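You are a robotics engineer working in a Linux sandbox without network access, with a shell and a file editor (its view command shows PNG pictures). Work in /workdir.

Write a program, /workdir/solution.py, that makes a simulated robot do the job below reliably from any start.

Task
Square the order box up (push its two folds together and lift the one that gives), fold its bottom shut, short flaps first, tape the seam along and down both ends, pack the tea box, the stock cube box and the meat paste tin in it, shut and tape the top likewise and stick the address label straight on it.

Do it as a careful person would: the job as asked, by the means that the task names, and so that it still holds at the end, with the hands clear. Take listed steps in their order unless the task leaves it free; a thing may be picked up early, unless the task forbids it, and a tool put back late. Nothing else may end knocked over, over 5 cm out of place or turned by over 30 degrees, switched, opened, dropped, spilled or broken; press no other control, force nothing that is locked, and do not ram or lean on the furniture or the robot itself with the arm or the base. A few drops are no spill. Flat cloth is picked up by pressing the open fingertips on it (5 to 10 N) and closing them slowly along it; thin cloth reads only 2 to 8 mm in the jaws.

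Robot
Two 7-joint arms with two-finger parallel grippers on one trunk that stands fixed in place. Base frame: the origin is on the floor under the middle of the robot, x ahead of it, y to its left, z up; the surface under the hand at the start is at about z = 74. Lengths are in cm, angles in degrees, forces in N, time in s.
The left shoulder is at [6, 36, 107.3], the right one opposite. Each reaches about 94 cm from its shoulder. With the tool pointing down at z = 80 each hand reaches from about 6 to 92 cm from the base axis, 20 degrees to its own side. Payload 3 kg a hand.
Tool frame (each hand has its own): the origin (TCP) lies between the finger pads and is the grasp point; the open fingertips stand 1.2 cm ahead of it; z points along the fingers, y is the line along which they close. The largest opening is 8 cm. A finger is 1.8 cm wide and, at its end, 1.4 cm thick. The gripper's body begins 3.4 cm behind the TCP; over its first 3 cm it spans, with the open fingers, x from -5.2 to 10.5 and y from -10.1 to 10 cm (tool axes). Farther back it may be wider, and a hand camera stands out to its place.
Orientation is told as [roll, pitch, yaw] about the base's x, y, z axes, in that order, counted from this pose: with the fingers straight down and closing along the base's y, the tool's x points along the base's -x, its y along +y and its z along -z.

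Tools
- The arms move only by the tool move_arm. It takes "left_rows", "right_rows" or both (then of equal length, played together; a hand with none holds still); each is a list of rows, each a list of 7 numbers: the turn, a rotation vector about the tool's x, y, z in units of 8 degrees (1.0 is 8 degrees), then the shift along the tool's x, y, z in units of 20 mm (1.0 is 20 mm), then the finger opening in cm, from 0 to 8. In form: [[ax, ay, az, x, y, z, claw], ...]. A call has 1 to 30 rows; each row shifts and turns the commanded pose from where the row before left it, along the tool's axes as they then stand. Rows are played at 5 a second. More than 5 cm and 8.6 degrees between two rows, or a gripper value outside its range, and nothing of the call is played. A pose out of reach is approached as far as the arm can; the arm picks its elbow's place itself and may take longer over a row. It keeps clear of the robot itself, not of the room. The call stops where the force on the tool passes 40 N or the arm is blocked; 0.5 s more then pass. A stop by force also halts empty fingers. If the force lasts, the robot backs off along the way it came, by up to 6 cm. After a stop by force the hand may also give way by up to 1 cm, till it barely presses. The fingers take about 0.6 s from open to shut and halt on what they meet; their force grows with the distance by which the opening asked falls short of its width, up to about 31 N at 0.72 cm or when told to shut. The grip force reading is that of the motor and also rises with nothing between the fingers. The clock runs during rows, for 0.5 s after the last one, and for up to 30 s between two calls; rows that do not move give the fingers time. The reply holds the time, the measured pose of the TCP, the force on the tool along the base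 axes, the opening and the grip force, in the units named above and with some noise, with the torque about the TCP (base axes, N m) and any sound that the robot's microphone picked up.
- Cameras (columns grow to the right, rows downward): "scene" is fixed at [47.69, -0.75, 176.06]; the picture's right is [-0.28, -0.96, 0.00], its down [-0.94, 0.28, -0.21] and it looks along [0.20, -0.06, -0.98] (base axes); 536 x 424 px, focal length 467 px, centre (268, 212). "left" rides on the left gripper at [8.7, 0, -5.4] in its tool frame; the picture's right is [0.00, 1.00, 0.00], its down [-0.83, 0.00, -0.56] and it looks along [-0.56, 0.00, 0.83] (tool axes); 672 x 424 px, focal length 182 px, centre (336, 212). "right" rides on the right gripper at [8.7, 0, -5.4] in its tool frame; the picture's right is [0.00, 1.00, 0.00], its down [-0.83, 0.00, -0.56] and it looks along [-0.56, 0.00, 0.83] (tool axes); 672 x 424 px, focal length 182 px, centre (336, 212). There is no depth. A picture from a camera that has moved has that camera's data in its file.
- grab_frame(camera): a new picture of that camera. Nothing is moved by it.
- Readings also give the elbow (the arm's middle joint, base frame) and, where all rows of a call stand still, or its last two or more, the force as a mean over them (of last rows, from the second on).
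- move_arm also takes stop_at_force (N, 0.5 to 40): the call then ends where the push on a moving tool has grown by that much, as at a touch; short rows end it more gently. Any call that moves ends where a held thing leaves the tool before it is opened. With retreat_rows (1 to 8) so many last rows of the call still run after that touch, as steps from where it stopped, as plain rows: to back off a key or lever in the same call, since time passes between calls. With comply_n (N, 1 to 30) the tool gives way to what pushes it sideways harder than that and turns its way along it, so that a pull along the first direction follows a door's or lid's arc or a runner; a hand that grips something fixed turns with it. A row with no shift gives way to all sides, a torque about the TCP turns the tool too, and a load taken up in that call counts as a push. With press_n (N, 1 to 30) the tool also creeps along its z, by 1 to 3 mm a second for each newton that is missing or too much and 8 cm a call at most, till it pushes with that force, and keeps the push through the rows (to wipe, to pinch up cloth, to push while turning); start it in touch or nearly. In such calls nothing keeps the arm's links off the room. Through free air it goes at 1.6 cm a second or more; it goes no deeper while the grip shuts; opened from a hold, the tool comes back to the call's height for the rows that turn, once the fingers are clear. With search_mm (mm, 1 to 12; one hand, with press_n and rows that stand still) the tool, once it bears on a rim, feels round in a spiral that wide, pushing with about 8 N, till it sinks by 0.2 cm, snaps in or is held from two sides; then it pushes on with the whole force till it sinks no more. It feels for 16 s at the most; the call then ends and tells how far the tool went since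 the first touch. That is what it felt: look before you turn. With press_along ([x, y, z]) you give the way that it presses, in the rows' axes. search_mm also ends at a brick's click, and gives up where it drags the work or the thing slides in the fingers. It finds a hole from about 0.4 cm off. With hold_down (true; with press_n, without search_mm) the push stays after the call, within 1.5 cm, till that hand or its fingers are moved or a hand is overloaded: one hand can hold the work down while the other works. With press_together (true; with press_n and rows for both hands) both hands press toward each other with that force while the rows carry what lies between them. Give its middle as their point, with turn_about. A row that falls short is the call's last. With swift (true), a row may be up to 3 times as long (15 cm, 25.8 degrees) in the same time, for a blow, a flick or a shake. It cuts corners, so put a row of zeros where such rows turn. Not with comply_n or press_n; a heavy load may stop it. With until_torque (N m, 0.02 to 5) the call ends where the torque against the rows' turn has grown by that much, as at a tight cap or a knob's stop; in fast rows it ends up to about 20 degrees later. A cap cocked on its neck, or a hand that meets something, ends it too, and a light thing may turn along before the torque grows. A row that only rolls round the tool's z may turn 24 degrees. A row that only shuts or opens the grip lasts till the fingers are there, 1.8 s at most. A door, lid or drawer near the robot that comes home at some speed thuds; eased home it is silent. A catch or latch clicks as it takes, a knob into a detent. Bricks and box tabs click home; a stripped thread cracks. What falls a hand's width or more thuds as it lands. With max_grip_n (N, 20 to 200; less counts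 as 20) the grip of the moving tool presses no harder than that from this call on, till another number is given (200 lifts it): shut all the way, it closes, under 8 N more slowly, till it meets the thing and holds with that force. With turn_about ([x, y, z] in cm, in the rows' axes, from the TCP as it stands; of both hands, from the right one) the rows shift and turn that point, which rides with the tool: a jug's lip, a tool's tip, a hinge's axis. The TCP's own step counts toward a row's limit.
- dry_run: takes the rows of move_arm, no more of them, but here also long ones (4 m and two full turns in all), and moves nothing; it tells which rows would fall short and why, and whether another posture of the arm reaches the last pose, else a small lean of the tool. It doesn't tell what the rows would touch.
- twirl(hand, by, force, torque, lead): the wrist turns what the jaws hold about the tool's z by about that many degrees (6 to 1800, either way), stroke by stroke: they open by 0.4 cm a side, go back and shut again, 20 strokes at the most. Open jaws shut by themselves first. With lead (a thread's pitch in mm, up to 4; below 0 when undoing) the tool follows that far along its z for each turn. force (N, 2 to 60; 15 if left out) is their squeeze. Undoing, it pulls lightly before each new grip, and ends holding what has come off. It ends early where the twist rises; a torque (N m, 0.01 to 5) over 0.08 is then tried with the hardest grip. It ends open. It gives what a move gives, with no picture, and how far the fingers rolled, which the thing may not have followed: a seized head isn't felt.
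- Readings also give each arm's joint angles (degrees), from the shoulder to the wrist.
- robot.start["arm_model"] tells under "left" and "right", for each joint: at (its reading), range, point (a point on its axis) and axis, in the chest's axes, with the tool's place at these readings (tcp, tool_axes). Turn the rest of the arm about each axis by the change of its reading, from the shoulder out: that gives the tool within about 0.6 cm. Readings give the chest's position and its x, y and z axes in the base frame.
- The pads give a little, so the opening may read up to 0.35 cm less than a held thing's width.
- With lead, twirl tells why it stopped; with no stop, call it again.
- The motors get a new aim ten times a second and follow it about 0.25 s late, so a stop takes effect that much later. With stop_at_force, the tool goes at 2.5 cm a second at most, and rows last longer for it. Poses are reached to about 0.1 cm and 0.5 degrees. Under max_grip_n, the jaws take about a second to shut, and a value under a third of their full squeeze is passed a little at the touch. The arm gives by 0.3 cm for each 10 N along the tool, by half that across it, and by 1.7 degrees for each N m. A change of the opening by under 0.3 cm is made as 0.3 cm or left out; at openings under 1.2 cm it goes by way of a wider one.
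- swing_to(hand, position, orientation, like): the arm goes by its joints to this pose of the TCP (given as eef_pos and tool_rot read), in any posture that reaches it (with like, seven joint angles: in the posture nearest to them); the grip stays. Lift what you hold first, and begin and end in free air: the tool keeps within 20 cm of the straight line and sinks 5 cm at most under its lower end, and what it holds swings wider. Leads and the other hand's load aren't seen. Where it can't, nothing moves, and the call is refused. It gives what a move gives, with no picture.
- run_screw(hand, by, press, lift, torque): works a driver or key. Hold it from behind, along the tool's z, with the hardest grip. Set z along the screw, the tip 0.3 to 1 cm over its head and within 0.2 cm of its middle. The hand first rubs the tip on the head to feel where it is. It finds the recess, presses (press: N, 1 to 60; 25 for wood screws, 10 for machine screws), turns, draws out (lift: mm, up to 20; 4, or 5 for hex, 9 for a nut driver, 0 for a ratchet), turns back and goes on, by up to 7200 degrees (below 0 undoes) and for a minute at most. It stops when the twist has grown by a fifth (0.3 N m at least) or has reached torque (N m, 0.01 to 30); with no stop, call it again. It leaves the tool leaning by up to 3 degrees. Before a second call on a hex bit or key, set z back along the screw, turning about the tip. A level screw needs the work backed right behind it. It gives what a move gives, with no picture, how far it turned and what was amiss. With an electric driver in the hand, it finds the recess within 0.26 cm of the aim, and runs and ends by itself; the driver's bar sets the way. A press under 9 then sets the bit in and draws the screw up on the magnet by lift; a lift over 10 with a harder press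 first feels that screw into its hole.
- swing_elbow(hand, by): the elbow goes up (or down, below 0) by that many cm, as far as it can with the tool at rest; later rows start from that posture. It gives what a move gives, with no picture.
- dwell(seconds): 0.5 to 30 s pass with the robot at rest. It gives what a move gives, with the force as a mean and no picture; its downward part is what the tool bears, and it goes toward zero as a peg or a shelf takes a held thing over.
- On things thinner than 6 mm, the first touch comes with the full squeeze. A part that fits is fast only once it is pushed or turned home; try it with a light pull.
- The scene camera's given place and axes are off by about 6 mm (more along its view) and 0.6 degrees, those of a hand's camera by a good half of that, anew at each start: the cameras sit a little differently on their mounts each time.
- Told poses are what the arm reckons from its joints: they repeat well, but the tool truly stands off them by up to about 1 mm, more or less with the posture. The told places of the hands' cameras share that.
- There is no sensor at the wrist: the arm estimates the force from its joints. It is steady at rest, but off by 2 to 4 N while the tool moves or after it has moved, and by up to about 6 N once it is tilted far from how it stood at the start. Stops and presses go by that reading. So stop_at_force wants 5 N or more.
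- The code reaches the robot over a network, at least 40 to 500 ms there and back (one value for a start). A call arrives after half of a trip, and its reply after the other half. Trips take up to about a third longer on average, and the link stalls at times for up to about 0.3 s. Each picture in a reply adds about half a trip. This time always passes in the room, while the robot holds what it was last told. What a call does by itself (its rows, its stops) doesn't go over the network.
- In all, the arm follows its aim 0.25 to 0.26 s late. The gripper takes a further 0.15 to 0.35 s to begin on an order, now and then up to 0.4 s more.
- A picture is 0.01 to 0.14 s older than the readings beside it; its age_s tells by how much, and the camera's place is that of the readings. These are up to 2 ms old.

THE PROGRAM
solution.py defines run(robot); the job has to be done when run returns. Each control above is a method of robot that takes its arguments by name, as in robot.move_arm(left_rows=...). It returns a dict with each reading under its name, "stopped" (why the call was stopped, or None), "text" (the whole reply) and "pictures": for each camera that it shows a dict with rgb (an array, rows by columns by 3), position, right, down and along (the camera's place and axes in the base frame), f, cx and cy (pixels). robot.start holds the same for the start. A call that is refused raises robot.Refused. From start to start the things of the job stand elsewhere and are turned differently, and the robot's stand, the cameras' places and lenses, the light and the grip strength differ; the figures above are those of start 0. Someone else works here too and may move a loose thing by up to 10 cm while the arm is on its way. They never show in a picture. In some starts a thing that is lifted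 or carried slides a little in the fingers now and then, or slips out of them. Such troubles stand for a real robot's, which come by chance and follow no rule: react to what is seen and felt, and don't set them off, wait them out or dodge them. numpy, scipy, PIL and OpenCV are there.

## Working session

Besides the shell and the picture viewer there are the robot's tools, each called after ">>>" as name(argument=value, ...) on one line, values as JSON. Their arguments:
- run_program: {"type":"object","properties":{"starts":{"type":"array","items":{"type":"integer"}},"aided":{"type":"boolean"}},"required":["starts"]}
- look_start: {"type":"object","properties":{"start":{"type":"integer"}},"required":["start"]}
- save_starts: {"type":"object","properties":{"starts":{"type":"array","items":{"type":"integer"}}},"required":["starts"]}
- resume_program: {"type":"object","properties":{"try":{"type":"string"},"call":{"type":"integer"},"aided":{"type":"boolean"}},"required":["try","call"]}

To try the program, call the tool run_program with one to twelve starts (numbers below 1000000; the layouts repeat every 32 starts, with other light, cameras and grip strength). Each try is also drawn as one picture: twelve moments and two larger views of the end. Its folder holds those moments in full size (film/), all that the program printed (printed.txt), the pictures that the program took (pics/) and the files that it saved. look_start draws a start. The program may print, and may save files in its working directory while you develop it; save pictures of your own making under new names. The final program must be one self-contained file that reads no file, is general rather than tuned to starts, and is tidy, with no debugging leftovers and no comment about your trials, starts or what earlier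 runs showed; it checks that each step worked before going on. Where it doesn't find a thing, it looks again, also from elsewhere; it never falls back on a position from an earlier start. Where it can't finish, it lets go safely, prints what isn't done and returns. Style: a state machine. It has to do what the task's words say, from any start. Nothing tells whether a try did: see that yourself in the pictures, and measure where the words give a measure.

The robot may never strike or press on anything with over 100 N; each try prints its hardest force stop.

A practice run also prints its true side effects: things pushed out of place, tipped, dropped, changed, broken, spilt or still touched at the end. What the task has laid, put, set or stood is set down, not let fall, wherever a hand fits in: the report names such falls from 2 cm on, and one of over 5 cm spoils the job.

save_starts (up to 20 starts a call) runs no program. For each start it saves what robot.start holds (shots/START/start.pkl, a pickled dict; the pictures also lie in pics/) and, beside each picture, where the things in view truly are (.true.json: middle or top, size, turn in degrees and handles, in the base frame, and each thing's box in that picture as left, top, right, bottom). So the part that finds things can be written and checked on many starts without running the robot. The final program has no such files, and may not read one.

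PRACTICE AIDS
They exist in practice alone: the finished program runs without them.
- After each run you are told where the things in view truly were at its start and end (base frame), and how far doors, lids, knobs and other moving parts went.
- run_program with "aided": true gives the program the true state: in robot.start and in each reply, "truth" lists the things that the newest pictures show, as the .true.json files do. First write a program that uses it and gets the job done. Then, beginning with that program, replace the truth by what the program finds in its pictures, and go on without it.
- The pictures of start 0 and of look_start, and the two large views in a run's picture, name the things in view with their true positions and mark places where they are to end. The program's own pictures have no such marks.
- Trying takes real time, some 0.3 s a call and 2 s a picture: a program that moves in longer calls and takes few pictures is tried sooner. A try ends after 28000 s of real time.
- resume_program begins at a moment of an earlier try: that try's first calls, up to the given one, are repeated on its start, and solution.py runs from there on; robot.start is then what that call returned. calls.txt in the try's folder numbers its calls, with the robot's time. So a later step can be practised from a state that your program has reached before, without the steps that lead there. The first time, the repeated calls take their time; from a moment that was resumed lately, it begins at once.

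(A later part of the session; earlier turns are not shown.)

>>> run_program(starts=[34,41,43,50,51,52,53,54,56,58,59,60], aided=true)

```text
start 34: the program ran to its end; ended at 995 s after 466 calls; force stops 0; side effects: none; picture: runs/085_start34/film.png
truly, at the start (base frame, cm): order box middle [66.0, 3.9, 74.2], turned -78.0 degrees; tea box middle [62.3, 26.2, 76.0], turned -25.0 degrees; order box inside top [61.6, 3.0, 82.8], turned -78.0 degrees; stock cube box middle [71.2, -34.9, 75.4], turned -179.0 degrees; meat paste tin middle [55.9, -30.9, 75.9], turned -151.0 degrees; address label middle [80.3, 27.4, 81.5], turned -104.0 degrees; order box back bottom flap middle [60.2, -14.7, 75.2], turned to 0.0 degrees (shut 90.0, open 0.0); order box left bottom flap middle [56.5, 5.5, 74.9], turned to 0.0 degrees (shut 90.0, open 0.0); order box back wall middle [69.4, -12.8, 75.2], turned to 178.0 degrees (shut 90.0, open 0.0); order box left wall middle [65.3, 7.3, 74.9], turned to 2.0 degrees (shut 90.0, open 0.0); order box front bottom flap middle [56.8, 2.0, 74.2], turned to 0.0 degrees (shut 90.0, open 0.0); order box back top flap middle [78.6, -10.9, 75.2], turned to 0.0 degrees (shut 90.0, open 0.0); order box left top flap middle [74.1, 9.1, 74.9], turned to 0.0 degrees (shut 90.0, open 0.0); label feeder middle [82.8, 26.7, 77.7], turned -104.0 degrees; order box front top flap middle [75.2, 5.7, 74.2], turned to 0.0 degrees (shut 90.0, open 0.0); red tape gun middle [70.3, -52.6, 76.9], turned 16.0 degrees
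truly, at the end (base frame, cm): order box middle [61.4, -17.4, 79.2], turned 167.0 degrees; address label middle [64.4, -4.8, 84.5], turned -104.0 degrees; order box front top flap middle [62.3, -13.2, 84.3], turned to 90.1 degrees (shut 90.0, open 0.0); order box right top flap middle [55.5, -7.1, 83.9], turned to 90.0 degrees (shut 90.0, open 0.0); order box back top flap middle [63.9, -4.6, 84.3], turned to 90.2 degrees (shut 90.0, open 0.0); order box right wall middle [51.2, -6.2, 79.2], turned to 88.8 degrees (shut 90.0, open 0.0); order box back wall middle [64.9, -0.4, 79.2], turned to 91.2 degrees (shut 90.0, open 0.0)
truly, parts that move: order box back bottom flap turns from 90 (shut) to 0 (open) degrees: 0 at the start, 0 to 90.4 on the way, 90 at the end; order box left bottom flap turns from 90 (shut) to 0 (open) degrees: 0 at the start, 0 to 163.2 on the way, 89.7 at the end; order box back wall turns from 90 (shut) to 0 (open) degrees: 178 at the start, 47.4 to 178 on the way, 91.2 at the end; order box left wall turns from 90 (shut) to 0 (open) degrees: 2 at the start, 2 to 132.6 on the way, 88.8 at the end; order box front bottom flap turns from 90 (shut) to 0 (open) degrees: 0 at the start, 0 to 90.4 on the way, 90 at the end; order box back top flap turns from 90 (shut) to 0 (open) degrees: 0 at the start, 0 to 90.3 on the way, 90.2 at the end; order box left top flap turns from 90 (shut) to 0 (open) degrees: 0 at the start, 0 to 172 on the way, 100.3 at the end; order box front top flap turns from 90 (shut) to 0 (open) degrees: 0 at the start, -1 to 90.3 on the way, 90.1 at the end
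smooth_label: the label is not on the box
The order is packed, taped and labelled.

start 41: the program ran to its end; ended at 844 s after 460 calls; force stops 4, the hardest at 40 N; side effects: none; picture: runs/085_start41/film.png
truly, at the start (base frame, cm): order box middle [68.8, 6.1, 74.2], turned -87.0 degrees; tea box middle [64.5, 25.8, 76.0], turned 159.0 degrees; order box inside top [64.4, 5.9, 82.8], turned -87.0 degrees; stock cube box middle [80.6, -26.5, 75.4], turned 6.0 degrees; meat paste tin middle [61.0, -27.3, 75.9], turned -90.0 degrees; address label middle [81.2, 32.4, 81.5], turned -59.0 degrees; order box back bottom flap middle [60.2, -11.3, 75.2], turned to 0.0 degrees (shut 90.0, open 0.0); order box back wall middle [69.6, -10.8, 75.2], turned to 178.0 degrees (shut 90.0, open 0.0); order box front bottom flap middle [59.4, 5.7, 74.2], turned to 0.0 degrees (shut 90.0, open 0.0); order box left wall middle [68.7, 9.6, 74.9], turned to 2.0 degrees (shut 90.0, open 0.0); order box left bottom flap middle [59.7, 9.2, 74.9], turned to 0.0 degrees (shut 90.0, open 0.0); label feeder middle [83.4, 33.7, 77.7], turned -59.0 degrees; order box left top flap middle [77.6, 10.0, 74.9], turned to 0.0 degrees (shut 90.0, open 0.0); order box back top flap middle [78.9, -10.4, 75.2], turned to 0.0 degrees (shut 90.0, open 0.0); order box front top flap middle [78.2, 6.5, 74.2], turned to 0.0 degrees (shut 90.0, open 0.0); red tape gun middle [70.9, -40.2, 76.9], turned -4.0 degrees
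truly, at the end (base frame, cm): order box middle [60.1, -17.1, 79.2], turned 168.0 degrees; address label middle [64.1, -4.2, 84.5], turned -102.0 degrees; order box front top flap middle [61.1, -12.9, 84.3], turned to 90.1 degrees (shut 90.0, open 0.0); order box right top flap middle [54.2, -6.8, 83.9], turned to 89.9 degrees (shut 90.0, open 0.0); order box back top flap middle [62.6, -4.3, 84.3], turned to 90.2 degrees (shut 90.0, open 0.0); order box right wall middle [49.9, -6.0, 79.2], turned to 88.8 degrees (shut 90.0, open 0.0); order box back wall middle [63.5, -0.1, 79.2], turned to 91.2 degrees (shut 90.0, open 0.0); red tape gun middle [71.0, -40.1, 76.9], turned -4.0 degrees
truly, parts that move: order box back bottom flap turns from 90 (shut) to 0 (open) degrees: 0 at the start, 0 to 90.4 on the way, 90 at the end; order box back wall turns from 90 (shut) to 0 (open) degrees: 178 at the start, 47.8 to 178 on the way, 91.2 at the end; order box front bottom flap turns from 90 (shut) to 0 (open) degrees: 0 at the start, 0 to 90.3 on the way, 90 at the end; order box left wall turns from 90 (shut) to 0 (open) degrees: 2 at the start, 2 to 132.2 on the way, 88.8 at the end; order box left bottom flap turns from 90 (shut) to 0 (open) degrees: 0 at the start, 0 to 156 on the way, 89.7 at the end; order box left top flap turns from 90 (shut) to 0 (open) degrees: 0 at the start, 0 to 172 on the way, 98.8 at the end; order box back top flap turns from 90 (shut) to 0 (open) degrees: 0 at the start, 0 to 90.3 on the way, 90.2 at the end; order box front top flap turns from 90 (shut) to 0 (open) degrees: 0 at the start, -0.7 to 90.3 on the way, 90.1 at the end
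stand_on_end: a hand met something beside the tube
stand_on_end: a hand met something beside the tube
stand_on_end: a hand met something beside the tube
stand_on_end: a hand met something beside the tube
The order is packed, taped and labelled.

start 43: the program ran to its end; ended at 848 s after 438 calls; force stops 0; side effects: none; picture: runs/085_start43/film.png
truly, at the start (base frame, cm): order box middle [63.6, -3.6, 74.2], turned -91.0 degrees; tea box middle [62.0, 28.1, 76.0], turned 120.0 degrees; order box inside top [59.2, -3.5, 82.8], turned -91.0 degrees; stock cube box middle [70.6, -36.4, 75.4], turned 149.0 degrees; meat paste tin middle [56.2, -38.4, 75.9], turned -24.0 degrees; address label middle [75.2, 21.9, 81.5], turned -112.0 degrees; order box back bottom flap middle [54.0, -20.4, 75.2], turned to 0.0 degrees (shut 90.0, open 0.0); order box right bottom flap middle [54.3, -23.9, 74.5], turned to -0.0 degrees (shut 90.0, open 0.0); label feeder middle [77.6, 20.9, 77.7], turned -112.0 degrees; order box left bottom flap middle [54.7, 0.1, 74.9], turned to 0.0 degrees (shut 90.0, open 0.0); order box right wall middle [63.3, -24.1, 74.5], turned to 2.0 degrees (shut 90.0, open 0.0); order box back wall middle [63.4, -20.6, 75.2], turned to 178.0 degrees (shut 90.0, open 0.0); order box left wall middle [63.7, -0.1, 74.9], turned to 2.0 degrees (shut 90.0, open 0.0); order box front bottom flap middle [54.2, -3.4, 74.2], turned to 0.0 degrees (shut 90.0, open 0.0); order box left top flap middle [72.7, -0.2, 74.9], turned to 0.0 degrees (shut 90.0, open 0.0); order box back top flap middle [72.7, -20.7, 75.2], turned to 0.0 degrees (shut 90.0, open 0.0)
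truly, at the end (base frame, cm): order box middle [60.7, -16.2, 79.2], turned 167.0 degrees; address label middle [64.2, -3.3, 84.5], turned -104.0 degrees; order box front top flap middle [61.7, -12.0, 84.3], turned to 90.2 degrees (shut 90.0, open 0.0); order box right top flap middle [54.7, -5.8, 83.8], turned to 91.1 degrees (shut 90.0, open 0.0); order box back top flap middle [63.0, -3.4, 84.3], turned to 90.2 degrees (shut 90.0, open 0.0); order box right wall middle [50.5, -4.9, 79.2], turned to 87.7 degrees (shut 90.0, open 0.0); order box back wall middle [64.0, 0.9, 79.2], turned to 92.3 degrees (shut 90.0, open 0.0); order box left top flap middle [70.0, -9.6, 83.7], turned to 93.4 degrees (shut 90.0, open 0.0)
truly, parts that move: order box back bottom flap turns from 90 (shut) to 0 (open) degrees: 0 at the start, -1.5 to 90.4 on the way, 90 at the end; order box right bottom flap turns from 90 (shut) to 0 (open) degrees: -0 at the start, -0 to 164.5 on the way, 89.7 at the end; order box left bottom flap turns from 90 (shut) to 0 (open) degrees: 0 at the start, 0 to 155.7 on the way, 89.7 at the end; order box right wall turns from 90 (shut) to 0 (open) degrees: 2 at the start, 2 to 131.9 on the way, 87.7 at the end; order box back wall turns from 90 (shut) to 0 (open) degrees: 178 at the start, 48.1 to 178 on the way, 92.3 at the end; order box left wall turns from 90 (shut) to 0 (open) degrees: 2 at the start, 2 to 131.9 on the way, 87.7 at the end; order box front bottom flap turns from 90 (shut) to 0 (open) degrees: 0 at the start, -1.5 to 90.3 on the way, 90 at the end; order box left top flap turns from 90 (shut) to 0 (open) degrees: 0 at the start, -0.2 to 161.9 on the way, 93.4 at the end
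The order is packed, taped and labelled.

start 50: the program ran to its end; ended at 1422 s after 708 calls; force stops 0; side effects: none; picture: runs/085_start50/film.png
truly, at the start (base frame, cm): order box middle [67.3, -2.3, 74.2], turned -85.0 degrees; tea box middle [66.0, 17.2, 76.0], turned 7.0 degrees; order box inside top [62.8, -2.7, 82.8], turned -85.0 degrees; stock cube box middle [79.9, -35.3, 75.4], turned -53.0 degrees; meat paste tin middle [66.6, -34.3, 75.9], turned 91.0 degrees; address label middle [88.0, 28.7, 81.5], turned -122.0 degrees; order box back bottom flap middle [59.5, -20.1, 75.2], turned to 0.0 degrees (shut 90.0, open 0.0); order box right bottom flap middle [60.2, -23.5, 74.5], turned to -0.0 degrees (shut 90.0, open 0.0); order box front bottom flap middle [57.9, -3.1, 74.2], turned to 0.0 degrees (shut 90.0, open 0.0); order box back wall middle [68.8, -19.2, 75.2], turned to 178.0 degrees (shut 90.0, open 0.0); order box left bottom flap middle [58.0, 0.4, 74.9], turned to 0.0 degrees (shut 90.0, open 0.0); order box right wall middle [69.1, -22.7, 74.5], turned to 2.0 degrees (shut 90.0, open 0.0); order box left wall middle [67.0, 1.2, 74.9], turned to 2.0 degrees (shut 90.0, open 0.0); label feeder middle [90.2, 27.4, 77.7], turned -122.0 degrees; order box back top flap middle [78.1, -18.4, 75.2], turned to 0.0 degrees (shut 90.0, open 0.0); order box right top flap middle [78.1, -21.9, 74.5], turned to -0.0 degrees (shut 90.0, open 0.0)
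truly, at the end (base frame, cm): order box middle [60.9, -16.4, 79.2], turned 164.0 degrees; address label middle [65.0, -3.8, 84.5], turned -105.0 degrees; order box right top flap middle [55.5, -5.7, 83.9], turned to 90.0 degrees (shut 90.0, open 0.0); order box front top flap middle [62.1, -12.2, 84.3], turned to 90.1 degrees (shut 90.0, open 0.0); order box back top flap middle [64.1, -3.7, 84.3], turned to 90.2 degrees (shut 90.0, open 0.0); order box right wall middle [51.3, -4.7, 79.2], turned to 88.6 degrees (shut 90.0, open 0.0); order box back wall middle [65.2, 0.5, 79.2], turned to 91.4 degrees (shut 90.0, open 0.0); order box left top flap middle [70.7, -10.2, 83.2], turned to 99.0 degrees (shut 90.0, open 0.0)
truly, parts that move: order box back bottom flap turns from 90 (shut) to 0 (open) degrees: 0 at the start, 0 to 90.3 on the way, 90 at the end; order box right bottom flap turns from 90 (shut) to 0 (open) degrees: -0 at the start, -0 to 156.2 on the way, 89.7 at the end; order box front bottom flap turns from 90 (shut) to 0 (open) degrees: 0 at the start, 0 to 90.4 on the way, 90 at the end; order box back wall turns from 90 (shut) to 0 (open) degrees: 178 at the start, 46.8 to 178 on the way, 91.4 at the end; order box left bottom flap turns from 90 (shut) to 0 (open) degrees: 0 at the start, 0 to 165.1 on the way, 89.7 at the end; order box right wall turns from 90 (shut) to 0 (open) degrees: 2 at the start, 2 to 133.2 on the way, 88.6 at the end; order box left wall turns from 90 (shut) to 0 (open) degrees: 2 at the start, 2 to 133.2 on the way, 88.6 at the end; order box back top flap turns from 90 (shut) to 0 (open) degrees: 0 at the start, -0.5 to 90.3 on the way, 90.2 at the end
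pack: stopped in row 14 (right hand): the held thing left the tool; the commanded pose is now the measured one
inspect_tape: the seam needed another strip of tape
inspect_tape: the seam needed another strip of tape
inspect_tape: the seam needed another strip of tape
inspect_tape: the seam needed another strip of tape
The order is packed, taped and labelled.

start 51: the program ran to its end; ended at 324 s after 146 calls; force stops 0; side effects: none; picture: runs/085_start51/film.png
truly, at the start (base frame, cm): order box middle [73.5, -0.5, 74.2], turned -90.0 degrees; tea box middle [65.8, 32.0, 76.0], turned -16.0 degrees; order box inside top [69.0, -0.5, 82.8], turned -90.0 degrees; stock cube box middle [78.8, -35.5, 75.4], turned 12.0 degrees; meat paste tin middle [66.6, -35.4, 75.9], turned -43.0 degrees; address label middle [79.5, 28.0, 81.5], turned -90.0 degrees; order box back bottom flap middle [64.1, -17.5, 75.2], turned to 0.0 degrees (shut 90.0, open 0.0); order box back wall middle [73.5, -17.5, 75.2], turned to 178.0 degrees (shut 90.0, open 0.0); order box front bottom flap middle [64.1, -0.5, 74.2], turned to 0.0 degrees (shut 90.0, open 0.0); order box back top flap middle [82.9, -17.5, 75.2], turned to 0.0 degrees (shut 90.0, open 0.0); order box left bottom flap middle [64.5, 3.0, 74.9], turned to 0.0 degrees (shut 90.0, open 0.0); order box left wall middle [73.5, 3.0, 74.9], turned to 2.0 degrees (shut 90.0, open 0.0); label feeder middle [82.1, 28.0, 77.7], turned -90.0 degrees; order box front top flap middle [82.9, -0.5, 74.2], turned to 0.0 degrees (shut 90.0, open 0.0); red tape gun middle [76.9, -50.1, 76.9], turned 10.0 degrees; order box left top flap middle [82.5, 3.0, 74.9], turned to 0.0 degrees (shut 90.0, open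 0.0)
truly, at the end (base frame, cm): order box middle [73.9, -5.0, 74.2], turned -97.0 degrees; tea box middle [65.8, 32.0, 76.0], turned -16.0 degrees; order box inside top [69.5, -4.4, 82.8], turned -97.0 degrees; stock cube box middle [78.8, -35.5, 75.4], turned 12.0 degrees; meat paste tin middle [66.6, -35.4, 75.9], turned -43.0 degrees; address label middle [79.5, 28.0, 81.5], turned -90.0 degrees; order box back bottom flap middle [62.5, -20.2, 78.4], turned to 0.3 degrees (shut 90.0, open 0.0)
truly, parts that move: order box back bottom flap turns from 90 (shut) to 0 (open) degrees: 0 at the start, 0 to 0.3 on the way, 0.3 at the end; order box back wall turns from 90 (shut) to 0 (open) degrees: 178 at the start, 117.3 to 178 on the way, 166.9 at the end; order box front bottom flap turns from 90 (shut) to 0 (open) degrees: 0 at the start, 0 to 1 on the way, 0.4 at the end; order box back top flap turns from 90 (shut) to 0 (open) degrees: 0 at the start, 0 to 0.1 on the way, 0.1 at the end; order box left bottom flap turns from 90 (shut) to 0 (open) degrees: 0 at the start, -0.7 to 0 on the way, -0.1 at the end; order box left wall turns from 90 (shut) to 0 (open) degrees: 2 at the start, 2 to 62.7 on the way, 13.1 at the end; order box front top flap turns from 90 (shut) to 0 (open) degrees: 0 at the start, 0 to 0.2 on the way, 0.2 at the end; order box left top flap turns from 90 (shut) to 0 (open) degrees: 0 at the start, 0 to 0.1 on the way, 0.1 at the end
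stand_on_end: the box is not as expected (flat)
stand_on_end: the box is not to be seen
stand_on_end: the box is not to be seen
stand_on_end: the box is not to be seen
stand_on_end: the box is not to be seen
stand_on_end: the box is not to be seen
stand_on_end: the box is not to be seen
Not done: square the box up, fold the bottom shut, tape the bottom, pack the goods, fold the top shut, tape the top, stick the label on

start 52: the program ran to its end; ended at 782 s after 432 calls; force stops 0; side effects: none; picture: runs/085_start52/film.png
truly, at the start (base frame, cm): order box middle [66.1, -11.3, 74.2], turned -80.0 degrees; tea box middle [58.2, 12.9, 76.0], turned 69.0 degrees; order box inside top [61.7, -12.1, 82.8], turned -80.0 degrees; stock cube box middle [57.3, -46.6, 75.4], turned -10.0 degrees; meat paste tin middle [49.4, -31.1, 75.9], turned 5.0 degrees; address label middle [77.6, 18.9, 81.5], turned -105.0 degrees; order box back bottom flap middle [59.7, -29.7, 75.2], turned to 0.0 degrees (shut 90.0, open 0.0); order box back wall middle [69.0, -28.1, 75.2], turned to 178.0 degrees (shut 90.0, open 0.0); order box back top flap middle [78.2, -26.5, 75.2], turned to 0.0 degrees (shut 90.0, open 0.0); label feeder middle [80.1, 18.3, 77.7], turned -105.0 degrees; red tape gun middle [75.5, -59.2, 76.9], turned 4.0 degrees; order box front bottom flap middle [56.8, -12.9, 74.2], turned to 0.0 degrees (shut 90.0, open 0.0); order box left wall middle [65.5, -7.9, 74.9], turned to 2.0 degrees (shut 90.0, open 0.0); order box left bottom flap middle [56.6, -9.4, 74.9], turned to 0.0 degrees (shut 90.0, open 0.0); order box left top flap middle [74.4, -6.4, 74.9], turned to 0.0 degrees (shut 90.0, open 0.0); order box front top flap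 middle [75.3, -9.8, 74.2], turned to 0.0 degrees (shut 90.0, open 0.0)
truly, at the end (base frame, cm): order box middle [61.1, -17.4, 79.2], turned 168.0 degrees; address label middle [64.7, -4.8, 84.5], turned -103.0 degrees; order box right top flap middle [54.9, -7.1, 83.9], turned to 90.0 degrees (shut 90.0, open 0.0); order box front top flap middle [62.0, -13.1, 84.3], turned to 90.2 degrees (shut 90.0, open 0.0); order box back top flap middle [63.1, -4.5, 84.3], turned to 90.2 degrees (shut 90.0, open 0.0); order box right wall middle [50.6, -6.3, 79.2], turned to 87.8 degrees (shut 90.0, open 0.0); order box back wall middle [64.0, -0.2, 79.2], turned to 92.2 degrees (shut 90.0, open 0.0); order box left top flap middle [70.3, -10.5, 83.6], turned to 94.4 degrees (shut 90.0, open 0.0); order box back bottom flap middle [63.1, -4.5, 74.2], turned to 90.0 degrees (shut 90.0, open 0.0)
truly, parts that move: order box back bottom flap turns from 90 (shut) to 0 (open) degrees: 0 at the start, -1.1 to 90.4 on the way, 90 at the end; order box back wall turns from 90 (shut) to 0 (open) degrees: 178 at the start, 47.7 to 178 on the way, 92.2 at the end; order box back top flap turns from 90 (shut) to 0 (open) degrees: 0 at the start, -0.5 to 90.3 on the way, 90.2 at the end; order box front bottom flap turns from 90 (shut) to 0 (open) degrees: 0 at the start, -1 to 90.4 on the way, 90 at the end; order box left wall turns from 90 (shut) to 0 (open) degrees: 2 at the start, 2 to 132.3 on the way, 87.8 at the end; order box left bottom flap turns from 90 (shut) to 0 (open) degrees: 0 at the start, 0 to 152.5 on the way, 89.7 at the end; order box left top flap turns from 90 (shut) to 0 (open) degrees: 0 at the start, 0 to 163.7 on the way, 94.4 at the end; order box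 front top flap turns from 90 (shut) to 0 (open) degrees: 0 at the start, -1.1 to 90.4 on the way, 90.2 at the end
pack: the hand met something on its way to the meat paste tin
The order is packed, taped and labelled.

start 53: the program ran to its end; ended at 1031 s after 461 calls; force stops 0; side effects: none; picture: runs/085_start53/film.png
truly, at the start (base frame, cm): order box middle [68.5, 4.5, 74.2], turned -90.0 degrees; tea box middle [59.8, 36.5, 76.0], turned -26.0 degrees; order box inside top [64.0, 4.5, 82.8], turned -90.0 degrees; stock cube box middle [64.4, -29.2, 75.4], turned 14.0 degrees; meat paste tin middle [53.5, -30.8, 75.9], turned 51.0 degrees; address label middle [74.5, 33.0, 81.5], turned -90.0 degrees; order box back bottom flap middle [59.1, -12.5, 75.2], turned to 0.0 degrees (shut 90.0, open 0.0); order box back wall middle [68.5, -12.5, 75.2], turned to 178.0 degrees (shut 90.0, open 0.0); order box left bottom flap middle [59.5, 8.0, 74.9], turned to 0.0 degrees (shut 90.0, open 0.0); order box front bottom flap middle [59.1, 4.5, 74.2], turned to 0.0 degrees (shut 90.0, open 0.0); order box back top flap middle [77.9, -12.5, 75.2], turned to 0.0 degrees (shut 90.0, open 0.0); order box left wall middle [68.5, 8.0, 74.9], turned to 2.0 degrees (shut 90.0, open 0.0); red tape gun middle [71.9, -45.1, 76.9], turned 10.0 degrees; label feeder middle [77.1, 33.0, 77.7], turned -90.0 degrees
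truly, at the end (base frame, cm): order box middle [60.4, -16.7, 79.2], turned 166.0 degrees; address label middle [63.9, -4.0, 84.5], turned -105.0 degrees; order box right top flap middle [54.6, -6.3, 83.9], turned to 89.9 degrees (shut 90.0, open 0.0); order box front top flap middle [61.4, -12.6, 84.3], turned to 90.2 degrees (shut 90.0, open 0.0); order box back top flap middle [63.1, -4.0, 84.3], turned to 90.2 degrees (shut 90.0, open 0.0); order box right wall middle [50.4, -5.4, 79.2], turned to 88.9 degrees (shut 90.0, open 0.0); order box back wall middle [64.1, 0.2, 79.2], turned to 91.1 degrees (shut 90.0, open 0.0); order box left top flap middle [69.9, -10.2, 83.2], turned to 100.2 degrees (shut 90.0, open 0.0)
truly, parts that move: order box back bottom flap turns from 90 (shut) to 0 (open) degrees: 0 at the start, 0 to 90.5 on the way, 90 at the end; order box back wall turns from 90 (shut) to 0 (open) degrees: 178 at the start, 47.4 to 178 on the way, 91.1 at the end; order box left bottom flap turns from 90 (shut) to 0 (open) degrees: 0 at the start, 0 to 159.5 on the way, 89.7 at the end; order box front bottom flap turns from 90 (shut) to 0 (open) degrees: 0 at the start, -0.2 to 90.4 on the way, 90 at the end; order box back top flap turns from 90 (shut) to 0 (open) degrees: 0 at the start, -0.6 to 90.3 on the way, 90.2 at the end; order box left wall turns from 90 (shut) to 0 (open) degrees: 2 at the start, 2 to 132.6 on the way, 88.9 at the end; order box left top flap turns from 90 (shut) to 0 (open) degrees: 0 at the start, 0 to 172 on the way, 100.2 at the end; order box front top flap turns from 90 (shut) to 0 (open) degrees: 0 at the start, -1.2 to 90.3 on the way, 90.2 at the end
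The order is packed, taped and labelled.

start 54: the program ran to its end; ended at 753 s after 434 calls; force stops 0; side effects: none; picture: runs/085_start54/film.png
truly, at the start (base frame, cm): order box middle [64.9, -0.4, 74.2], turned -84.0 degrees; tea box middle [77.6, 18.8, 76.0], turned -174.0 degrees; order box inside top [60.5, -0.9, 82.8], turned -84.0 degrees; stock cube box middle [62.9, -37.5, 75.4], turned 0.0 degrees; meat paste tin middle [79.0, -36.0, 75.9], turned 77.0 degrees; address label middle [66.9, 31.7, 81.5], turned -61.0 degrees; order box back bottom flap middle [57.5, -18.4, 75.2], turned to 0.0 degrees (shut 90.0, open 0.0); order box back wall middle [66.8, -17.3, 75.2], turned to 178.0 degrees (shut 90.0, open 0.0); order box front bottom flap middle [55.6, -1.5, 74.2], turned to 0.0 degrees (shut 90.0, open 0.0); label feeder middle [69.2, 33.0, 77.7], turned -61.0 degrees; order box left bottom flap middle [55.6, 2.1, 74.9], turned to 0.0 degrees (shut 90.0, open 0.0); order box back top flap middle [76.1, -16.3, 75.2], turned to 0.0 degrees (shut 90.0, open 0.0); order box left wall middle [64.5, 3.1, 74.9], turned to 2.0 degrees (shut 90.0, open 0.0); order box left top flap middle [73.4, 4.1, 74.9], turned to 0.0 degrees (shut 90.0, open 0.0); order box front top flap middle [74.2, 0.6, 74.2], turned to 0.0 degrees (shut 90.0, open 0.0); red tape gun middle [68.1, -52.7, 76.9], turned 19.0 degrees
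truly, at the end (base frame, cm): order box middle [61.1, -16.3, 79.2], turned 170.0 degrees; address label middle [63.8, -3.4, 84.5], turned -101.0 degrees; order box front top flap middle [61.9, -12.0, 84.3], turned to 90.1 degrees (shut 90.0, open 0.0); order box right top flap middle [54.6, -6.1, 83.9], turned to 90.0 degrees (shut 90.0, open 0.0); order box back top flap middle [62.7, -3.3, 84.3], turned to 90.2 degrees (shut 90.0, open 0.0); order box back wall middle [63.5, 0.9, 79.2], turned to 92.2 degrees (shut 90.0, open 0.0); order box right wall middle [50.3, -5.5, 79.2], turned to 87.8 degrees (shut 90.0, open 0.0); order box left top flap middle [70.0, -9.2, 83.7], turned to 92.4 degrees (shut 90.0, open 0.0); label feeder middle [69.2, 33.0, 77.7], turned -61.0 degrees
truly, parts that move: order box back bottom flap turns from 90 (shut) to 0 (open) degrees: 0 at the start, 0 to 90.4 on the way, 90 at the end; order box back wall turns from 90 (shut) to 0 (open) degrees: 178 at the start, 47.4 to 178 on the way, 92.2 at the end; order box front bottom flap turns from 90 (shut) to 0 (open) degrees: 0 at the start, 0 to 90.4 on the way, 90 at the end; order box left bottom flap turns from 90 (shut) to 0 (open) degrees: 0 at the start, 0 to 158.9 on the way, 89.7 at the end; order box back top flap turns from 90 (shut) to 0 (open) degrees: 0 at the start, -0.1 to 90.3 on the way, 90.2 at the end; order box left wall turns from 90 (shut) to 0 (open) degrees: 2 at the start, 2 to 132.6 on the way, 87.8 at the end; order box left top flap turns from 90 (shut) to 0 (open) degrees: 0 at the start, 0 to 161.5 on the way, 92.4 at the end; order box front top flap turns from 90 (shut) to 0 (open) degrees: 0 at the start, -0.7 to 90.3 on the way, 90.1 at the end
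The order is packed, taped and labelled.

start 56: the program ran to its end; ended at 825 s after 407 calls; force stops 0; side effects: none; picture: runs/085_start56/film.png
truly, at the start (base frame, cm): order box middle [60.3, 5.6, 74.2], turned -78.0 degrees; tea box middle [53.5, 31.2, 76.0], turned 177.0 degrees; order box inside top [56.0, 4.7, 82.8], turned -78.0 degrees; stock cube box middle [59.9, -29.7, 75.4], turned -154.0 degrees; meat paste tin middle [50.8, -31.9, 75.9], turned -87.0 degrees; address label middle [67.9, 33.8, 81.5], turned -73.0 degrees; order box back wall middle [63.7, -11.1, 75.2], turned to 178.0 degrees (shut 90.0, open 0.0); order box back bottom flap middle [54.5, -13.0, 75.2], turned to 0.0 degrees (shut 90.0, open 0.0); order box back top flap middle [72.9, -9.2, 75.2], turned to 0.0 degrees (shut 90.0, open 0.0); label feeder middle [70.4, 34.5, 77.7], turned -73.0 degrees; order box left bottom flap middle [50.8, 7.2, 74.9], turned to 0.0 degrees (shut 90.0, open 0.0); order box left wall middle [59.6, 9.0, 74.9], turned to 2.0 degrees (shut 90.0, open 0.0); red tape gun middle [70.0, -49.1, 76.9], turned 26.0 degrees; order box front bottom flap middle [51.1, 3.7, 74.2], turned to 0.0 degrees (shut 90.0, open 0.0); order box left top flap middle [68.4, 10.8, 74.9], turned to 0.0 degrees (shut 90.0, open 0.0); order box front top flap middle [69.5, 7.4, 74.2], turned to 0.0 degrees (shut 90.0, open 0.0)
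truly, at the end (base frame, cm): order box middle [60.9, -17.0, 79.2], turned 167.0 degrees; address label middle [64.3, -3.9, 84.5], turned -104.0 degrees; order box front top flap middle [61.9, -12.7, 84.3], turned to 90.2 degrees (shut 90.0, open 0.0); order box right top flap middle [54.9, -6.5, 83.7], turned to 92.4 degrees (shut 90.0, open 0.0); order box back top flap middle [63.2, -4.1, 84.3], turned to 90.3 degrees (shut 90.0, open 0.0); order box right wall middle [50.7, -5.7, 79.2], turned to 87.8 degrees (shut 90.0, open 0.0); order box back wall middle [64.2, 0.1, 79.2], turned to 92.2 degrees (shut 90.0, open 0.0); order box left top flap middle [70.2, -10.4, 83.6], turned to 93.6 degrees (shut 90.0, open 0.0)
truly, parts that move: order box back wall turns from 90 (shut) to 0 (open) degrees: 178 at the start, 47.5 to 178 on the way, 92.2 at the end; order box back bottom flap turns from 90 (shut) to 0 (open) degrees: 0 at the start, 0 to 90.4 on the way, 90 at the end; order box back top flap turns from 90 (shut) to 0 (open) degrees: 0 at the start, -0.4 to 90.4 on the way, 90.3 at the end; order box left bottom flap turns from 90 (shut) to 0 (open) degrees: 0 at the start, 0 to 164.5 on the way, 89.7 at the end; order box left wall turns from 90 (shut) to 0 (open) degrees: 2 at the start, 2 to 132.5 on the way, 87.8 at the end; order box front bottom flap turns from 90 (shut) to 0 (open) degrees: 0 at the start, 0 to 90.4 on the way, 90 at the end; order box left top flap turns from 90 (shut) to 0 (open) degrees: 0 at the start, 0 to 160.5 on the way, 93.6 at the end; order box front top flap turns from 90 (shut) to 0 (open) degrees: 0 at the start, -1 to 90.4 on the way, 90.2 at the end
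The order is packed, taped and labelled.

start 58: the program ran to its end; ended at 793 s after 440 calls; force stops 0; side effects: none; picture: runs/085_start58/film.png
truly, at the start (base frame, cm): order box middle [63.5, 4.5, 74.2], turned -90.0 degrees; tea box middle [56.4, 26.5, 76.0], turned -145.0 degrees; order box inside top [59.0, 4.5, 82.8], turned -90.0 degrees; stock cube box middle [66.0, -31.5, 75.4], turned -4.0 degrees; meat paste tin middle [56.0, -29.0, 75.9], turned -40.0 degrees; address label middle [69.5, 33.0, 81.5], turned -90.0 degrees; label feeder middle [72.1, 33.0, 77.7], turned -90.0 degrees; order box left bottom flap middle [54.5, 8.0, 74.9], turned to 0.0 degrees (shut 90.0, open 0.0); order box left wall middle [63.5, 8.0, 74.9], turned to 2.0 degrees (shut 90.0, open 0.0); order box front bottom flap middle [54.1, 4.5, 74.2], turned to 0.0 degrees (shut 90.0, open 0.0); order box left top flap middle [72.5, 8.0, 74.9], turned to 0.0 degrees (shut 90.0, open 0.0); order box back bottom flap middle [54.1, -12.5, 75.2], turned to 0.0 degrees (shut 90.0, open 0.0); order box back wall middle [63.5, -12.5, 75.2], turned to 178.0 degrees (shut 90.0, open 0.0); order box front top flap middle [72.9, 4.5, 74.2], turned to 0.0 degrees (shut 90.0, open 0.0); order box back top flap middle [72.9, -12.5, 75.2], turned to 0.0 degrees (shut 90.0, open 0.0); red tape gun middle [66.9, -45.1, 76.9], turned 10.0 degrees
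truly, at the end (base frame, cm): order box middle [60.1, -16.6, 79.2], turned 168.0 degrees; address label middle [64.1, -3.8, 84.5], turned -103.0 degrees; order box front top flap middle [61.0, -12.3, 84.3], turned to 90.2 degrees (shut 90.0, open 0.0); order box right top flap middle [54.1, -6.3, 83.9], turned to 90.0 degrees (shut 90.0, open 0.0); order box back top flap middle [62.5, -3.7, 84.3], turned to 90.2 degrees (shut 90.0, open 0.0); order box right wall middle [49.9, -5.4, 79.2], turned to 88.6 degrees (shut 90.0, open 0.0); order box back wall middle [63.4, 0.5, 79.2], turned to 91.4 degrees (shut 90.0, open 0.0); order box left top flap middle [69.5, -9.8, 83.3], turned to 98.6 degrees (shut 90.0, open 0.0); red tape gun middle [67.1, -45.1, 76.9], turned 10.0 degrees
truly, parts that move: order box left bottom flap turns from 90 (shut) to 0 (open) degrees: 0 at the start, 0 to 158.9 on the way, 89.7 at the end; order box left wall turns from 90 (shut) to 0 (open) degrees: 2 at the start, 2 to 132.8 on the way, 88.6 at the end; order box front bottom flap turns from 90 (shut) to 0 (open) degrees: 0 at the start, -0.2 to 90.4 on the way, 90 at the end; order box left top flap turns from 90 (shut) to 0 (open) degrees: 0 at the start, 0 to 172 on the way, 98.6 at the end; order box back bottom flap turns from 90 (shut) to 0 (open) degrees: 0 at the start, 0 to 90.4 on the way, 90 at the end; order box back wall turns from 90 (shut) to 0 (open) degrees: 178 at the start, 47.2 to 178 on the way, 91.4 at the end; order box front top flap turns from 90 (shut) to 0 (open) degrees: 0 at the start, -0.9 to 90.3 on the way, 90.2 at the end; order box back top flap turns from 90 (shut) to 0 (open) degrees: 0 at the start, 0 to 90.3 on the way, 90.2 at the end
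The order is packed, taped and labelled.

start 59: the program ran to its end; ended at 791 s after 436 calls; force stops 0; side effects: none; picture: runs/085_start59/film.png
truly, at the start (base frame, cm): order box middle [63.4, -2.1, 74.2], turned -72.0 degrees; tea box middle [70.0, 24.3, 76.0], turned -80.0 degrees; order box inside top [59.2, -3.5, 82.8], turned -72.0 degrees; stock cube box middle [81.2, -36.1, 75.4], turned -80.0 degrees; meat paste tin middle [64.6, -36.1, 75.9], turned -168.0 degrees; address label middle [83.2, 17.9, 81.5], turned -56.0 degrees; order box back bottom flap middle [59.7, -21.2, 75.2], turned to 0.0 degrees (shut 90.0, open 0.0); order box right bottom flap middle [61.1, -24.4, 74.5], turned to -0.0 degrees (shut 90.0, open 0.0); order box back wall middle [68.6, -18.3, 75.2], turned to 178.0 degrees (shut 90.0, open 0.0); order box right wall middle [69.7, -21.7, 74.5], turned to 2.0 degrees (shut 90.0, open 0.0); order box front bottom flap middle [54.5, -5.0, 74.2], turned to 0.0 degrees (shut 90.0, open 0.0); order box left wall middle [62.3, 1.2, 74.9], turned to 2.0 degrees (shut 90.0, open 0.0); order box left bottom flap middle [53.8, -1.5, 74.9], turned to 0.0 degrees (shut 90.0, open 0.0); order box left top flap middle [70.9, 4.0, 74.9], turned to 0.0 degrees (shut 90.0, open 0.0); order box back top flap middle [77.5, -15.4, 75.2], turned to 0.0 degrees (shut 90.0, open 0.0); order box right top flap middle [78.2, -18.9, 74.5], turned to -0.0 degrees (shut 90.0, open 0.0)
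truly, at the end (base frame, cm): order box middle [61.3, -16.5, 79.2], turned 168.0 degrees; address label middle [64.4, -4.1, 84.5], turned -102.0 degrees; order box right top flap middle [55.1, -6.2, 83.8], turned to 91.2 degrees (shut 90.0, open 0.0); order box front top flap middle [62.2, -12.3, 84.3], turned to 90.2 degrees (shut 90.0, open 0.0); order box back top flap middle [63.4, -3.7, 84.3], turned to 90.3 degrees (shut 90.0, open 0.0); order box right wall middle [50.9, -5.4, 79.2], turned to 87.8 degrees (shut 90.0, open 0.0); order box back wall middle [64.3, 0.5, 79.2], turned to 92.2 degrees (shut 90.0, open 0.0); order box left top flap middle [70.5, -9.8, 83.6], turned to 94.8 degrees (shut 90.0, open 0.0)
truly, parts that move: order box back bottom flap turns from 90 (shut) to 0 (open) degrees: 0 at the start, 0 to 90.4 on the way, 90 at the end; order box right bottom flap turns from 90 (shut) to 0 (open) degrees: -0 at the start, -0 to 161.7 on the way, 89.7 at the end; order box back wall turns from 90 (shut) to 0 (open) degrees: 178 at the start, 47.7 to 178 on the way, 92.2 at the end; order box right wall turns from 90 (shut) to 0 (open) degrees: 2 at the start, 2 to 132.3 on the way, 87.8 at the end; order box front bottom flap turns from 90 (shut) to 0 (open) degrees: 0 at the start, -0.2 to 90.4 on the way, 90 at the end; order box left wall turns from 90 (shut) to 0 (open) degrees: 2 at the start, 2 to 132.3 on the way, 87.8 at the end; order box left bottom flap turns from 90 (shut) to 0 (open) degrees: 0 at the start, 0 to 163.5 on the way, 89.7 at the end; order box left top flap turns from 90 (shut) to 0 (open) degrees: 0 at the start, 0 to 164.2 on the way, 94.8 at the end
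tape: the tape gun slipped from the jaws
The order is packed, taped and labelled.

start 60: the program ran to its end; ended at 776 s after 438 calls; force stops 0; side effects: none; picture: runs/085_start60/film.png
truly, at the start (base frame, cm): order box middle [69.2, -4.0, 74.2], turned -101.0 degrees; tea box middle [61.0, 26.0, 76.0], turned -29.0 degrees; order box inside top [64.8, -3.2, 82.8], turned -101.0 degrees; stock cube box middle [71.9, -38.2, 75.4], turned -148.0 degrees; meat paste tin middle [56.9, -40.2, 75.9], turned 148.0 degrees; address label middle [78.8, 20.4, 81.5], turned -64.0 degrees; order box back bottom flap middle [56.7, -18.9, 75.2], turned to 0.0 degrees (shut 90.0, open 0.0); order box back wall middle [65.9, -20.7, 75.2], turned to 178.0 degrees (shut 90.0, open 0.0); label feeder middle [81.2, 21.6, 77.7], turned -64.0 degrees; order box back top flap middle [75.1, -22.5, 75.2], turned to 0.0 degrees (shut 90.0, open 0.0); order box left bottom flap middle [61.0, 1.2, 74.9], turned to 0.0 degrees (shut 90.0, open 0.0); order box front bottom flap middle [59.9, -2.2, 74.2], turned to 0.0 degrees (shut 90.0, open 0.0); order box left wall middle [69.8, -0.6, 74.9], turned to 2.0 degrees (shut 90.0, open 0.0); order box left top flap middle [78.7, -2.3, 74.9], turned to 0.0 degrees (shut 90.0, open 0.0); order box front top flap middle [78.4, -5.8, 74.2], turned to 0.0 degrees (shut 90.0, open 0.0)
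truly, at the end (base frame, cm): order box middle [60.5, -16.3, 79.2], turned 167.0 degrees; address label middle [63.8, -3.6, 84.5], turned -104.0 degrees; order box front top flap middle [61.4, -12.1, 84.3], turned to 90.2 degrees (shut 90.0, open 0.0); order box right top flap middle [54.4, -5.9, 83.9], turned to 90.8 degrees (shut 90.0, open 0.0); order box back top flap middle [62.7, -3.5, 84.3], turned to 90.2 degrees (shut 90.0, open 0.0); order box right wall middle [50.2, -5.1, 79.2], turned to 87.8 degrees (shut 90.0, open 0.0); order box back wall middle [63.6, 0.7, 79.2], turned to 92.2 degrees (shut 90.0, open 0.0); order box left top flap middle [69.7, -9.7, 83.6], turned to 93.8 degrees (shut 90.0, open 0.0)
truly, parts that move: order box back bottom flap turns from 90 (shut) to 0 (open) degrees: 0 at the start, -1.5 to 90.4 on the way, 90 at the end; order box back wall turns from 90 (shut) to 0 (open) degrees: 178 at the start, 48 to 178 on the way, 92.2 at the end; order box back top flap turns from 90 (shut) to 0 (open) degrees: 0 at the start, 0 to 90.3 on the way, 90.2 at the end; order box left bottom flap turns from 90 (shut) to 0 (open) degrees: 0 at the start, 0 to 157.2 on the way, 89.7 at the end; order box front bottom flap turns from 90 (shut) to 0 (open) degrees: 0 at the start, -1.5 to 90.3 on the way, 90 at the end; order box left wall turns from 90 (shut) to 0 (open) degrees: 2 at the start, 2 to 132 on the way, 87.8 at the end; order box left top flap turns from 90 (shut) to 0 (open) degrees: 0 at the start, 0 to 163.5 on the way, 93.8 at the end; order box front top flap turns from 90 (shut) to 0 (open) degrees: 0 at the start, -0.9 to 90.4 on the way, 90.2 at the end
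The order is packed, taped and labelled.
```

```bash
cd /workdir; sed -n '/== square/,$p' runs/085_start51/log.txt | cut -c1-260 | head -70
```

```text
== square call 36 t42
37 t44 l[49.0,13.3,39.0] F[0,-1,0] w8.02 r[49.1,-30.8,39.0] F[1,0,1] w8.02  
   things tea[1.0,1.0]err[-0.0,-0.2,0.0] stock[0.82,0.84]err[-0.2,0.1,-3.5] meat[1.0,1.0]err[-0.3,-0.0,-0.0] tape[0.98,0.99]err[-0.1,0.2,-0.1] label[0.95,0.83]err[0.2,0.2,-89.5]
   BOX p24 flat -> flat[73.5,-8.8,-0.2] [0.87,1.0][0.21,0.36] err[0.0,0.2,-0.2] lw2 ([73.5, -0.5, 74.2], -90.0, 0)
40 t51 l[71.6,10.1,16.8] F[0,0,0] w3.00 r[71.5,-28.2,17.0] F[1,-1,0] w3.04  
   BOX p26 flat -> flat[73.5,-9.3,-0.1] [0.75,0.89] err[0.0,-0.3,-0.1] lw2 ([73.5, -0.5, 74.2], -90.0, 0)
43 t54 l[71.6,10.0,6.8] F[0,0,-1] w3.00 r[71.4,-28.2,6.9] F[2,0,0] w3.04  
44 t58 l[71.6,12.9,1.8] F[0,-1,0] w3.00 r[71.5,-31.1,2.0] F[2,0,0] w3.04  
45 t62 l[71.8,11.9,1.8] F[-2,16,6] w3.00 r[71.5,-30.2,3.4] F[1,-18,-1] w3.04  
46 t69 l[72.3,8.7,8.9] F[-1,2,-1] w3.00 r[70.6,-27.7,16.7] F[0,-3,0] w3.04  
47 t75 l[72.3,1.7,17.5] F[0,-1,0] w3.00 r[70.8,-18.5,18.2] F[1,-1,1] w3.04  heard: thud
48 t80 l[72.6,4.3,2.3] F[-2,-8,15] w3.00 r[70.2,-25.8,18.0] F[-1,2,0] w3.04  
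49 t84 l[72.8,9.0,4.4] F[-1,-2,0] w3.00 r[70.0,-29.2,21.0] F[0,0,0] w3.04  
50 t86 l[72.8,9.1,18.5] F[0,-1,-1] w3.00 r[69.8,-32.1,23.0] F[0,0,-1] w3.04  
51 t87 l[72.8,9.0,26.0] F[-1,0,-2] w3.00 r[69.8,-32.1,26.0] F[1,-2,-1] w3.04  
== stand_on_end call 51 t87
52 t91 l[49.0,6.6,38.9] F[-1,-1,0] w7.98 r[49.0,-37.2,39.0] F[1,-2,0] w7.98  
   things tea[1.0,0.96]err[-0.0,-0.2,-0.4] stock[0.77,0.68]err[-0.1,0.1,8.0] meat[1.0,1.0]err[-0.2,-0.1,-0.0] tape[0.98,1.0]err[-0.1,0.1,-0.2] label[0.92,0.51]err[0.2,0.1,89.7]
   BOX p28 lying -> flat[74.0,-4.5,-6.9] [0.17,0.3][0.98,0.99][0.07,0.19] err[0.0,0.2,0.1] lw2 ([75.0, 3.7, 74.2], -97.0, 0)
SETBACK the box is not as expected (flat)
55 t96 l[49.0,6.6,38.9] F[-1,-1,0] w7.98  
56 t98 r[48.9,-37.2,38.9] F[1,-2,0] w7.98  
57 t99 l[49.0,6.6,38.9] F[-1,-1,-1] w7.98 r[48.9,-37.2,38.9] F[1,-2,0] w7.98  
== square call 57 t99
58 t100 l[48.9,17.4,39.0] F[-1,-2,-1] w7.98 r[49.0,-26.5,39.0] F[2,-1,1] w7.98  
   things tea[1.0,1.0]err[0.0,-0.1,0.4] stock[0.77,0.82]err[-0.2,0.3,-0.8] meat[1.0,1.0]err[-0.4,-0.0,0.4] tape[0.98,0.98]err[-0.1,0.2,0.0] label[0.97,0.76]err[0.2,0.2,-89.6]
   BOX p30 flat -> flat[74.1,-4.4,-7.0] [0.89,1.0][0.39,0.19] err[0.1,0.3,0.0] lw2 ([75.0, 3.7, 74.2], -97.0, 0)
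61 t107 l[74.5,14.8,16.7] F[1,-1,-1] w3.00 r[69.8,-23.3,16.9] F[2,-2,1] w3.00  
62 t108 l[74.3,14.5,16.8] F[0,-1,-1] w3.00 r[69.7,-23.4,16.9] F[1,-2,1] w3.00  
   BOX p32 flat -> flat[74.0,-4.9,-6.7] [0.76,0.91] err[0.1,-0.2,0.3] lw2 ([75.0, 3.7, 74.2], -97.0, 0)
65 t111 l[74.4,14.6,6.8] F[0,-2,-1] w3.00 r[69.7,-23.4,7.0] F[0,0,0] w3.00  
66 t115 l[74.8,17.3,1.8] F[-1,0,0] w3.00 r[69.4,-26.3,2.0] F[1,0,0] w3.00  
67 t119 l[74.7,16.5,1.8] F[1,14,4] w3.00 r[69.5,-25.3,3.5] F[-2,-16,1] w3.00  
68 t126 l[73.4,9.2,4.5] F[0,0,-1] w3.00 r[69.7,-29.3,14.5] F[-1,-1,-1] w3.00  
69 t133 l[72.1,10.7,16.8] F[-1,-1,0] w3.00 r[72.5,-15.2,17.2] F[1,-3,1] w3.00  
70 t136 l[72.2,7.8,17.4] F[-2,0,0] w3.00 r[72.4,-12.3,18.3] F[-2,-2,-1] w3.00  
71 t141 l[72.1,11.0,1.3] F[1,0,3] w3.00 r[72.6,-19.6,18.1] F[1,0,0] w3.00  
72 t146 l[72.0,15.2,4.3] F[-1,0,0] w3.00 r[72.6,-23.0,21.1] F[1,-1,0] w3.00  
73 t147 l[72.0,15.3,18.4] F[0,-1,-2] w3.00 r[72.7,-26.0,23.2] F[2,-1,0] w3.00  
74 t149 l[72.0,15.3,26.0] F[-1,0,0] w3.00 r[72.7,-26.0,26.0] F[2,-2,-1] w3.00  
== stand_on_end call 74 t149
75 t153 l[49.1,13.1,39.0] F[-1,-1,0] w7.98 r[49.0,-31.0,38.9] F[0,-2,0] w8.02  
   things tea[1.0,0.98]err[-0.0,-0.2,-0.3] stock[0.43,0.6]- meat[0.6,1.0]err[-0.2,-0.2,-0.4] tape[0.98,0.99]err[-0.1,0.2,-0.0] label[0.95,0.83]err[0.2,0.2,-89.5]
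   BOX p34 lying -> None [0.2,0.26][0.47,0.47][0.03,0.13] 
   BOX p34 lying -> None [0.18,0.03][0.2,0.2][0.27,0.05] 
   BOX p34 lying -> None [0.32,0.31][0.13,0.2][0.13,0.23] 
78 t161 l[55.9,25.1,38.1] F[-1,-1,0] w7.98 r[56.0,-42.9,38.0] F[2,-2,1] w8.02  
   things tea[1.0,1.0]err[0.0,-0.0,-0.4] stock[0.15,0.71]err[-0.0,0.2,-0.2] meat[0.65,1.0]err[-0.2,-0.2,-0.2] tape[0.99,1.0]err[-0.1,0.2,-0.1] label[0.96,0.64]err[0.1,0.3,89.1]
   BOX p36 lying -> None [0.11,0.33][0.48,0.43][0.04,0.14] 
   BOX p36 lying -> None [0.09,0.18][0.2,0.3][0.2,0.32] 
   BOX p36 lying -> None [0.06,0.12][0.07,0.17][0.19,0.32] 
81 t170 l[43.9,8.0,44.0] F[-1,-2,-1] w7.98 r[44.0,-26.0,44.0] F[1,-2,1] w8.02  
   things tea[1.0,1.0]err[0.0,-0.1,0.2] stock[0.48,0.58]- meat[0.7,1.0]err[-0.2,-0.2,-0.5] tape[0.98,0.99]err[-0.0,0.2,-0.2] label[0.94,0.86]err[0.2,0.1,-89.6]
   BOX p38 lying -> None [0.14,0.2][0.53,0.55][0.23,0.15] 
   BOX p38 lying -> None [0.21,0.24][0.22,0.33][0.15,0.07] 
   BOX p38 lying -> None [0.07,0.17][0.16,0.23][0.21,0.19] 
SETBACK the box is not to be seen
84 t177 l[43.9,8.1,44.0] F[-1,-2,-1] w7.98  
85 t178 r[44.0,-26.0,44.0] F[2,-2,1] w8.02  
86 t180 l[43.9,8.1,44.0] F[-1,-2,-1] w7.98 r[44.0,-26.0,44.0] F[1,-2,1] w8.02  
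== stand_on_end call 86 t180
87 t182 l[49.0,13.1,39.0] F[0,-1,0] w7.98 r[48.8,-31.0,39.0] F[1,-1,1] w8.02  
   things tea[1.0,1.0]err[-0.0,-0.2,-0.1] stock[0.39,0.59]- meat[0.75,1.0]err[-0.2,-0.2,-0.3] tape[0.98,0.99]err[-0.0,0.2,-0.1] label[0.95,0.82]err[0.2,0.2,-89.5]
   BOX p40 lying -> None [0.2,0.26][0.5,0.46][0.11,0.06] 
   BOX p40 lying -> None [0.41,0.52][0.19,0.2][0.24,0.04] 
   BOX p40 lying -> None [0.31,0.3][0.12,0.19][0.2,0.13] 
90 t190 l[56.0,25.1,38.0] F[-2,-1,0] w7.98 r[56.1,-43.0,38.0] F[0,-2,2] w8.02  
   things tea[1.0,0.97]err[0.0,-0.0,0.2] stock[0.18,0.75]err[-0.0,0.2,-0.2] meat[0.6,1.0]err[-0.2,-0.2,-0.1] tape[0.99,1.0]err[-0.1,0.2,-0.2] label[0.96,0.62]err[0.1,0.3,89.0]
   BOX p42 lying -> None [0.11,0.33][0.44,0.43][0.05,0.16] 
   BOX p42 lying -> None [0.15,0.03][0.18,0.28][0.19,0.33] 
```

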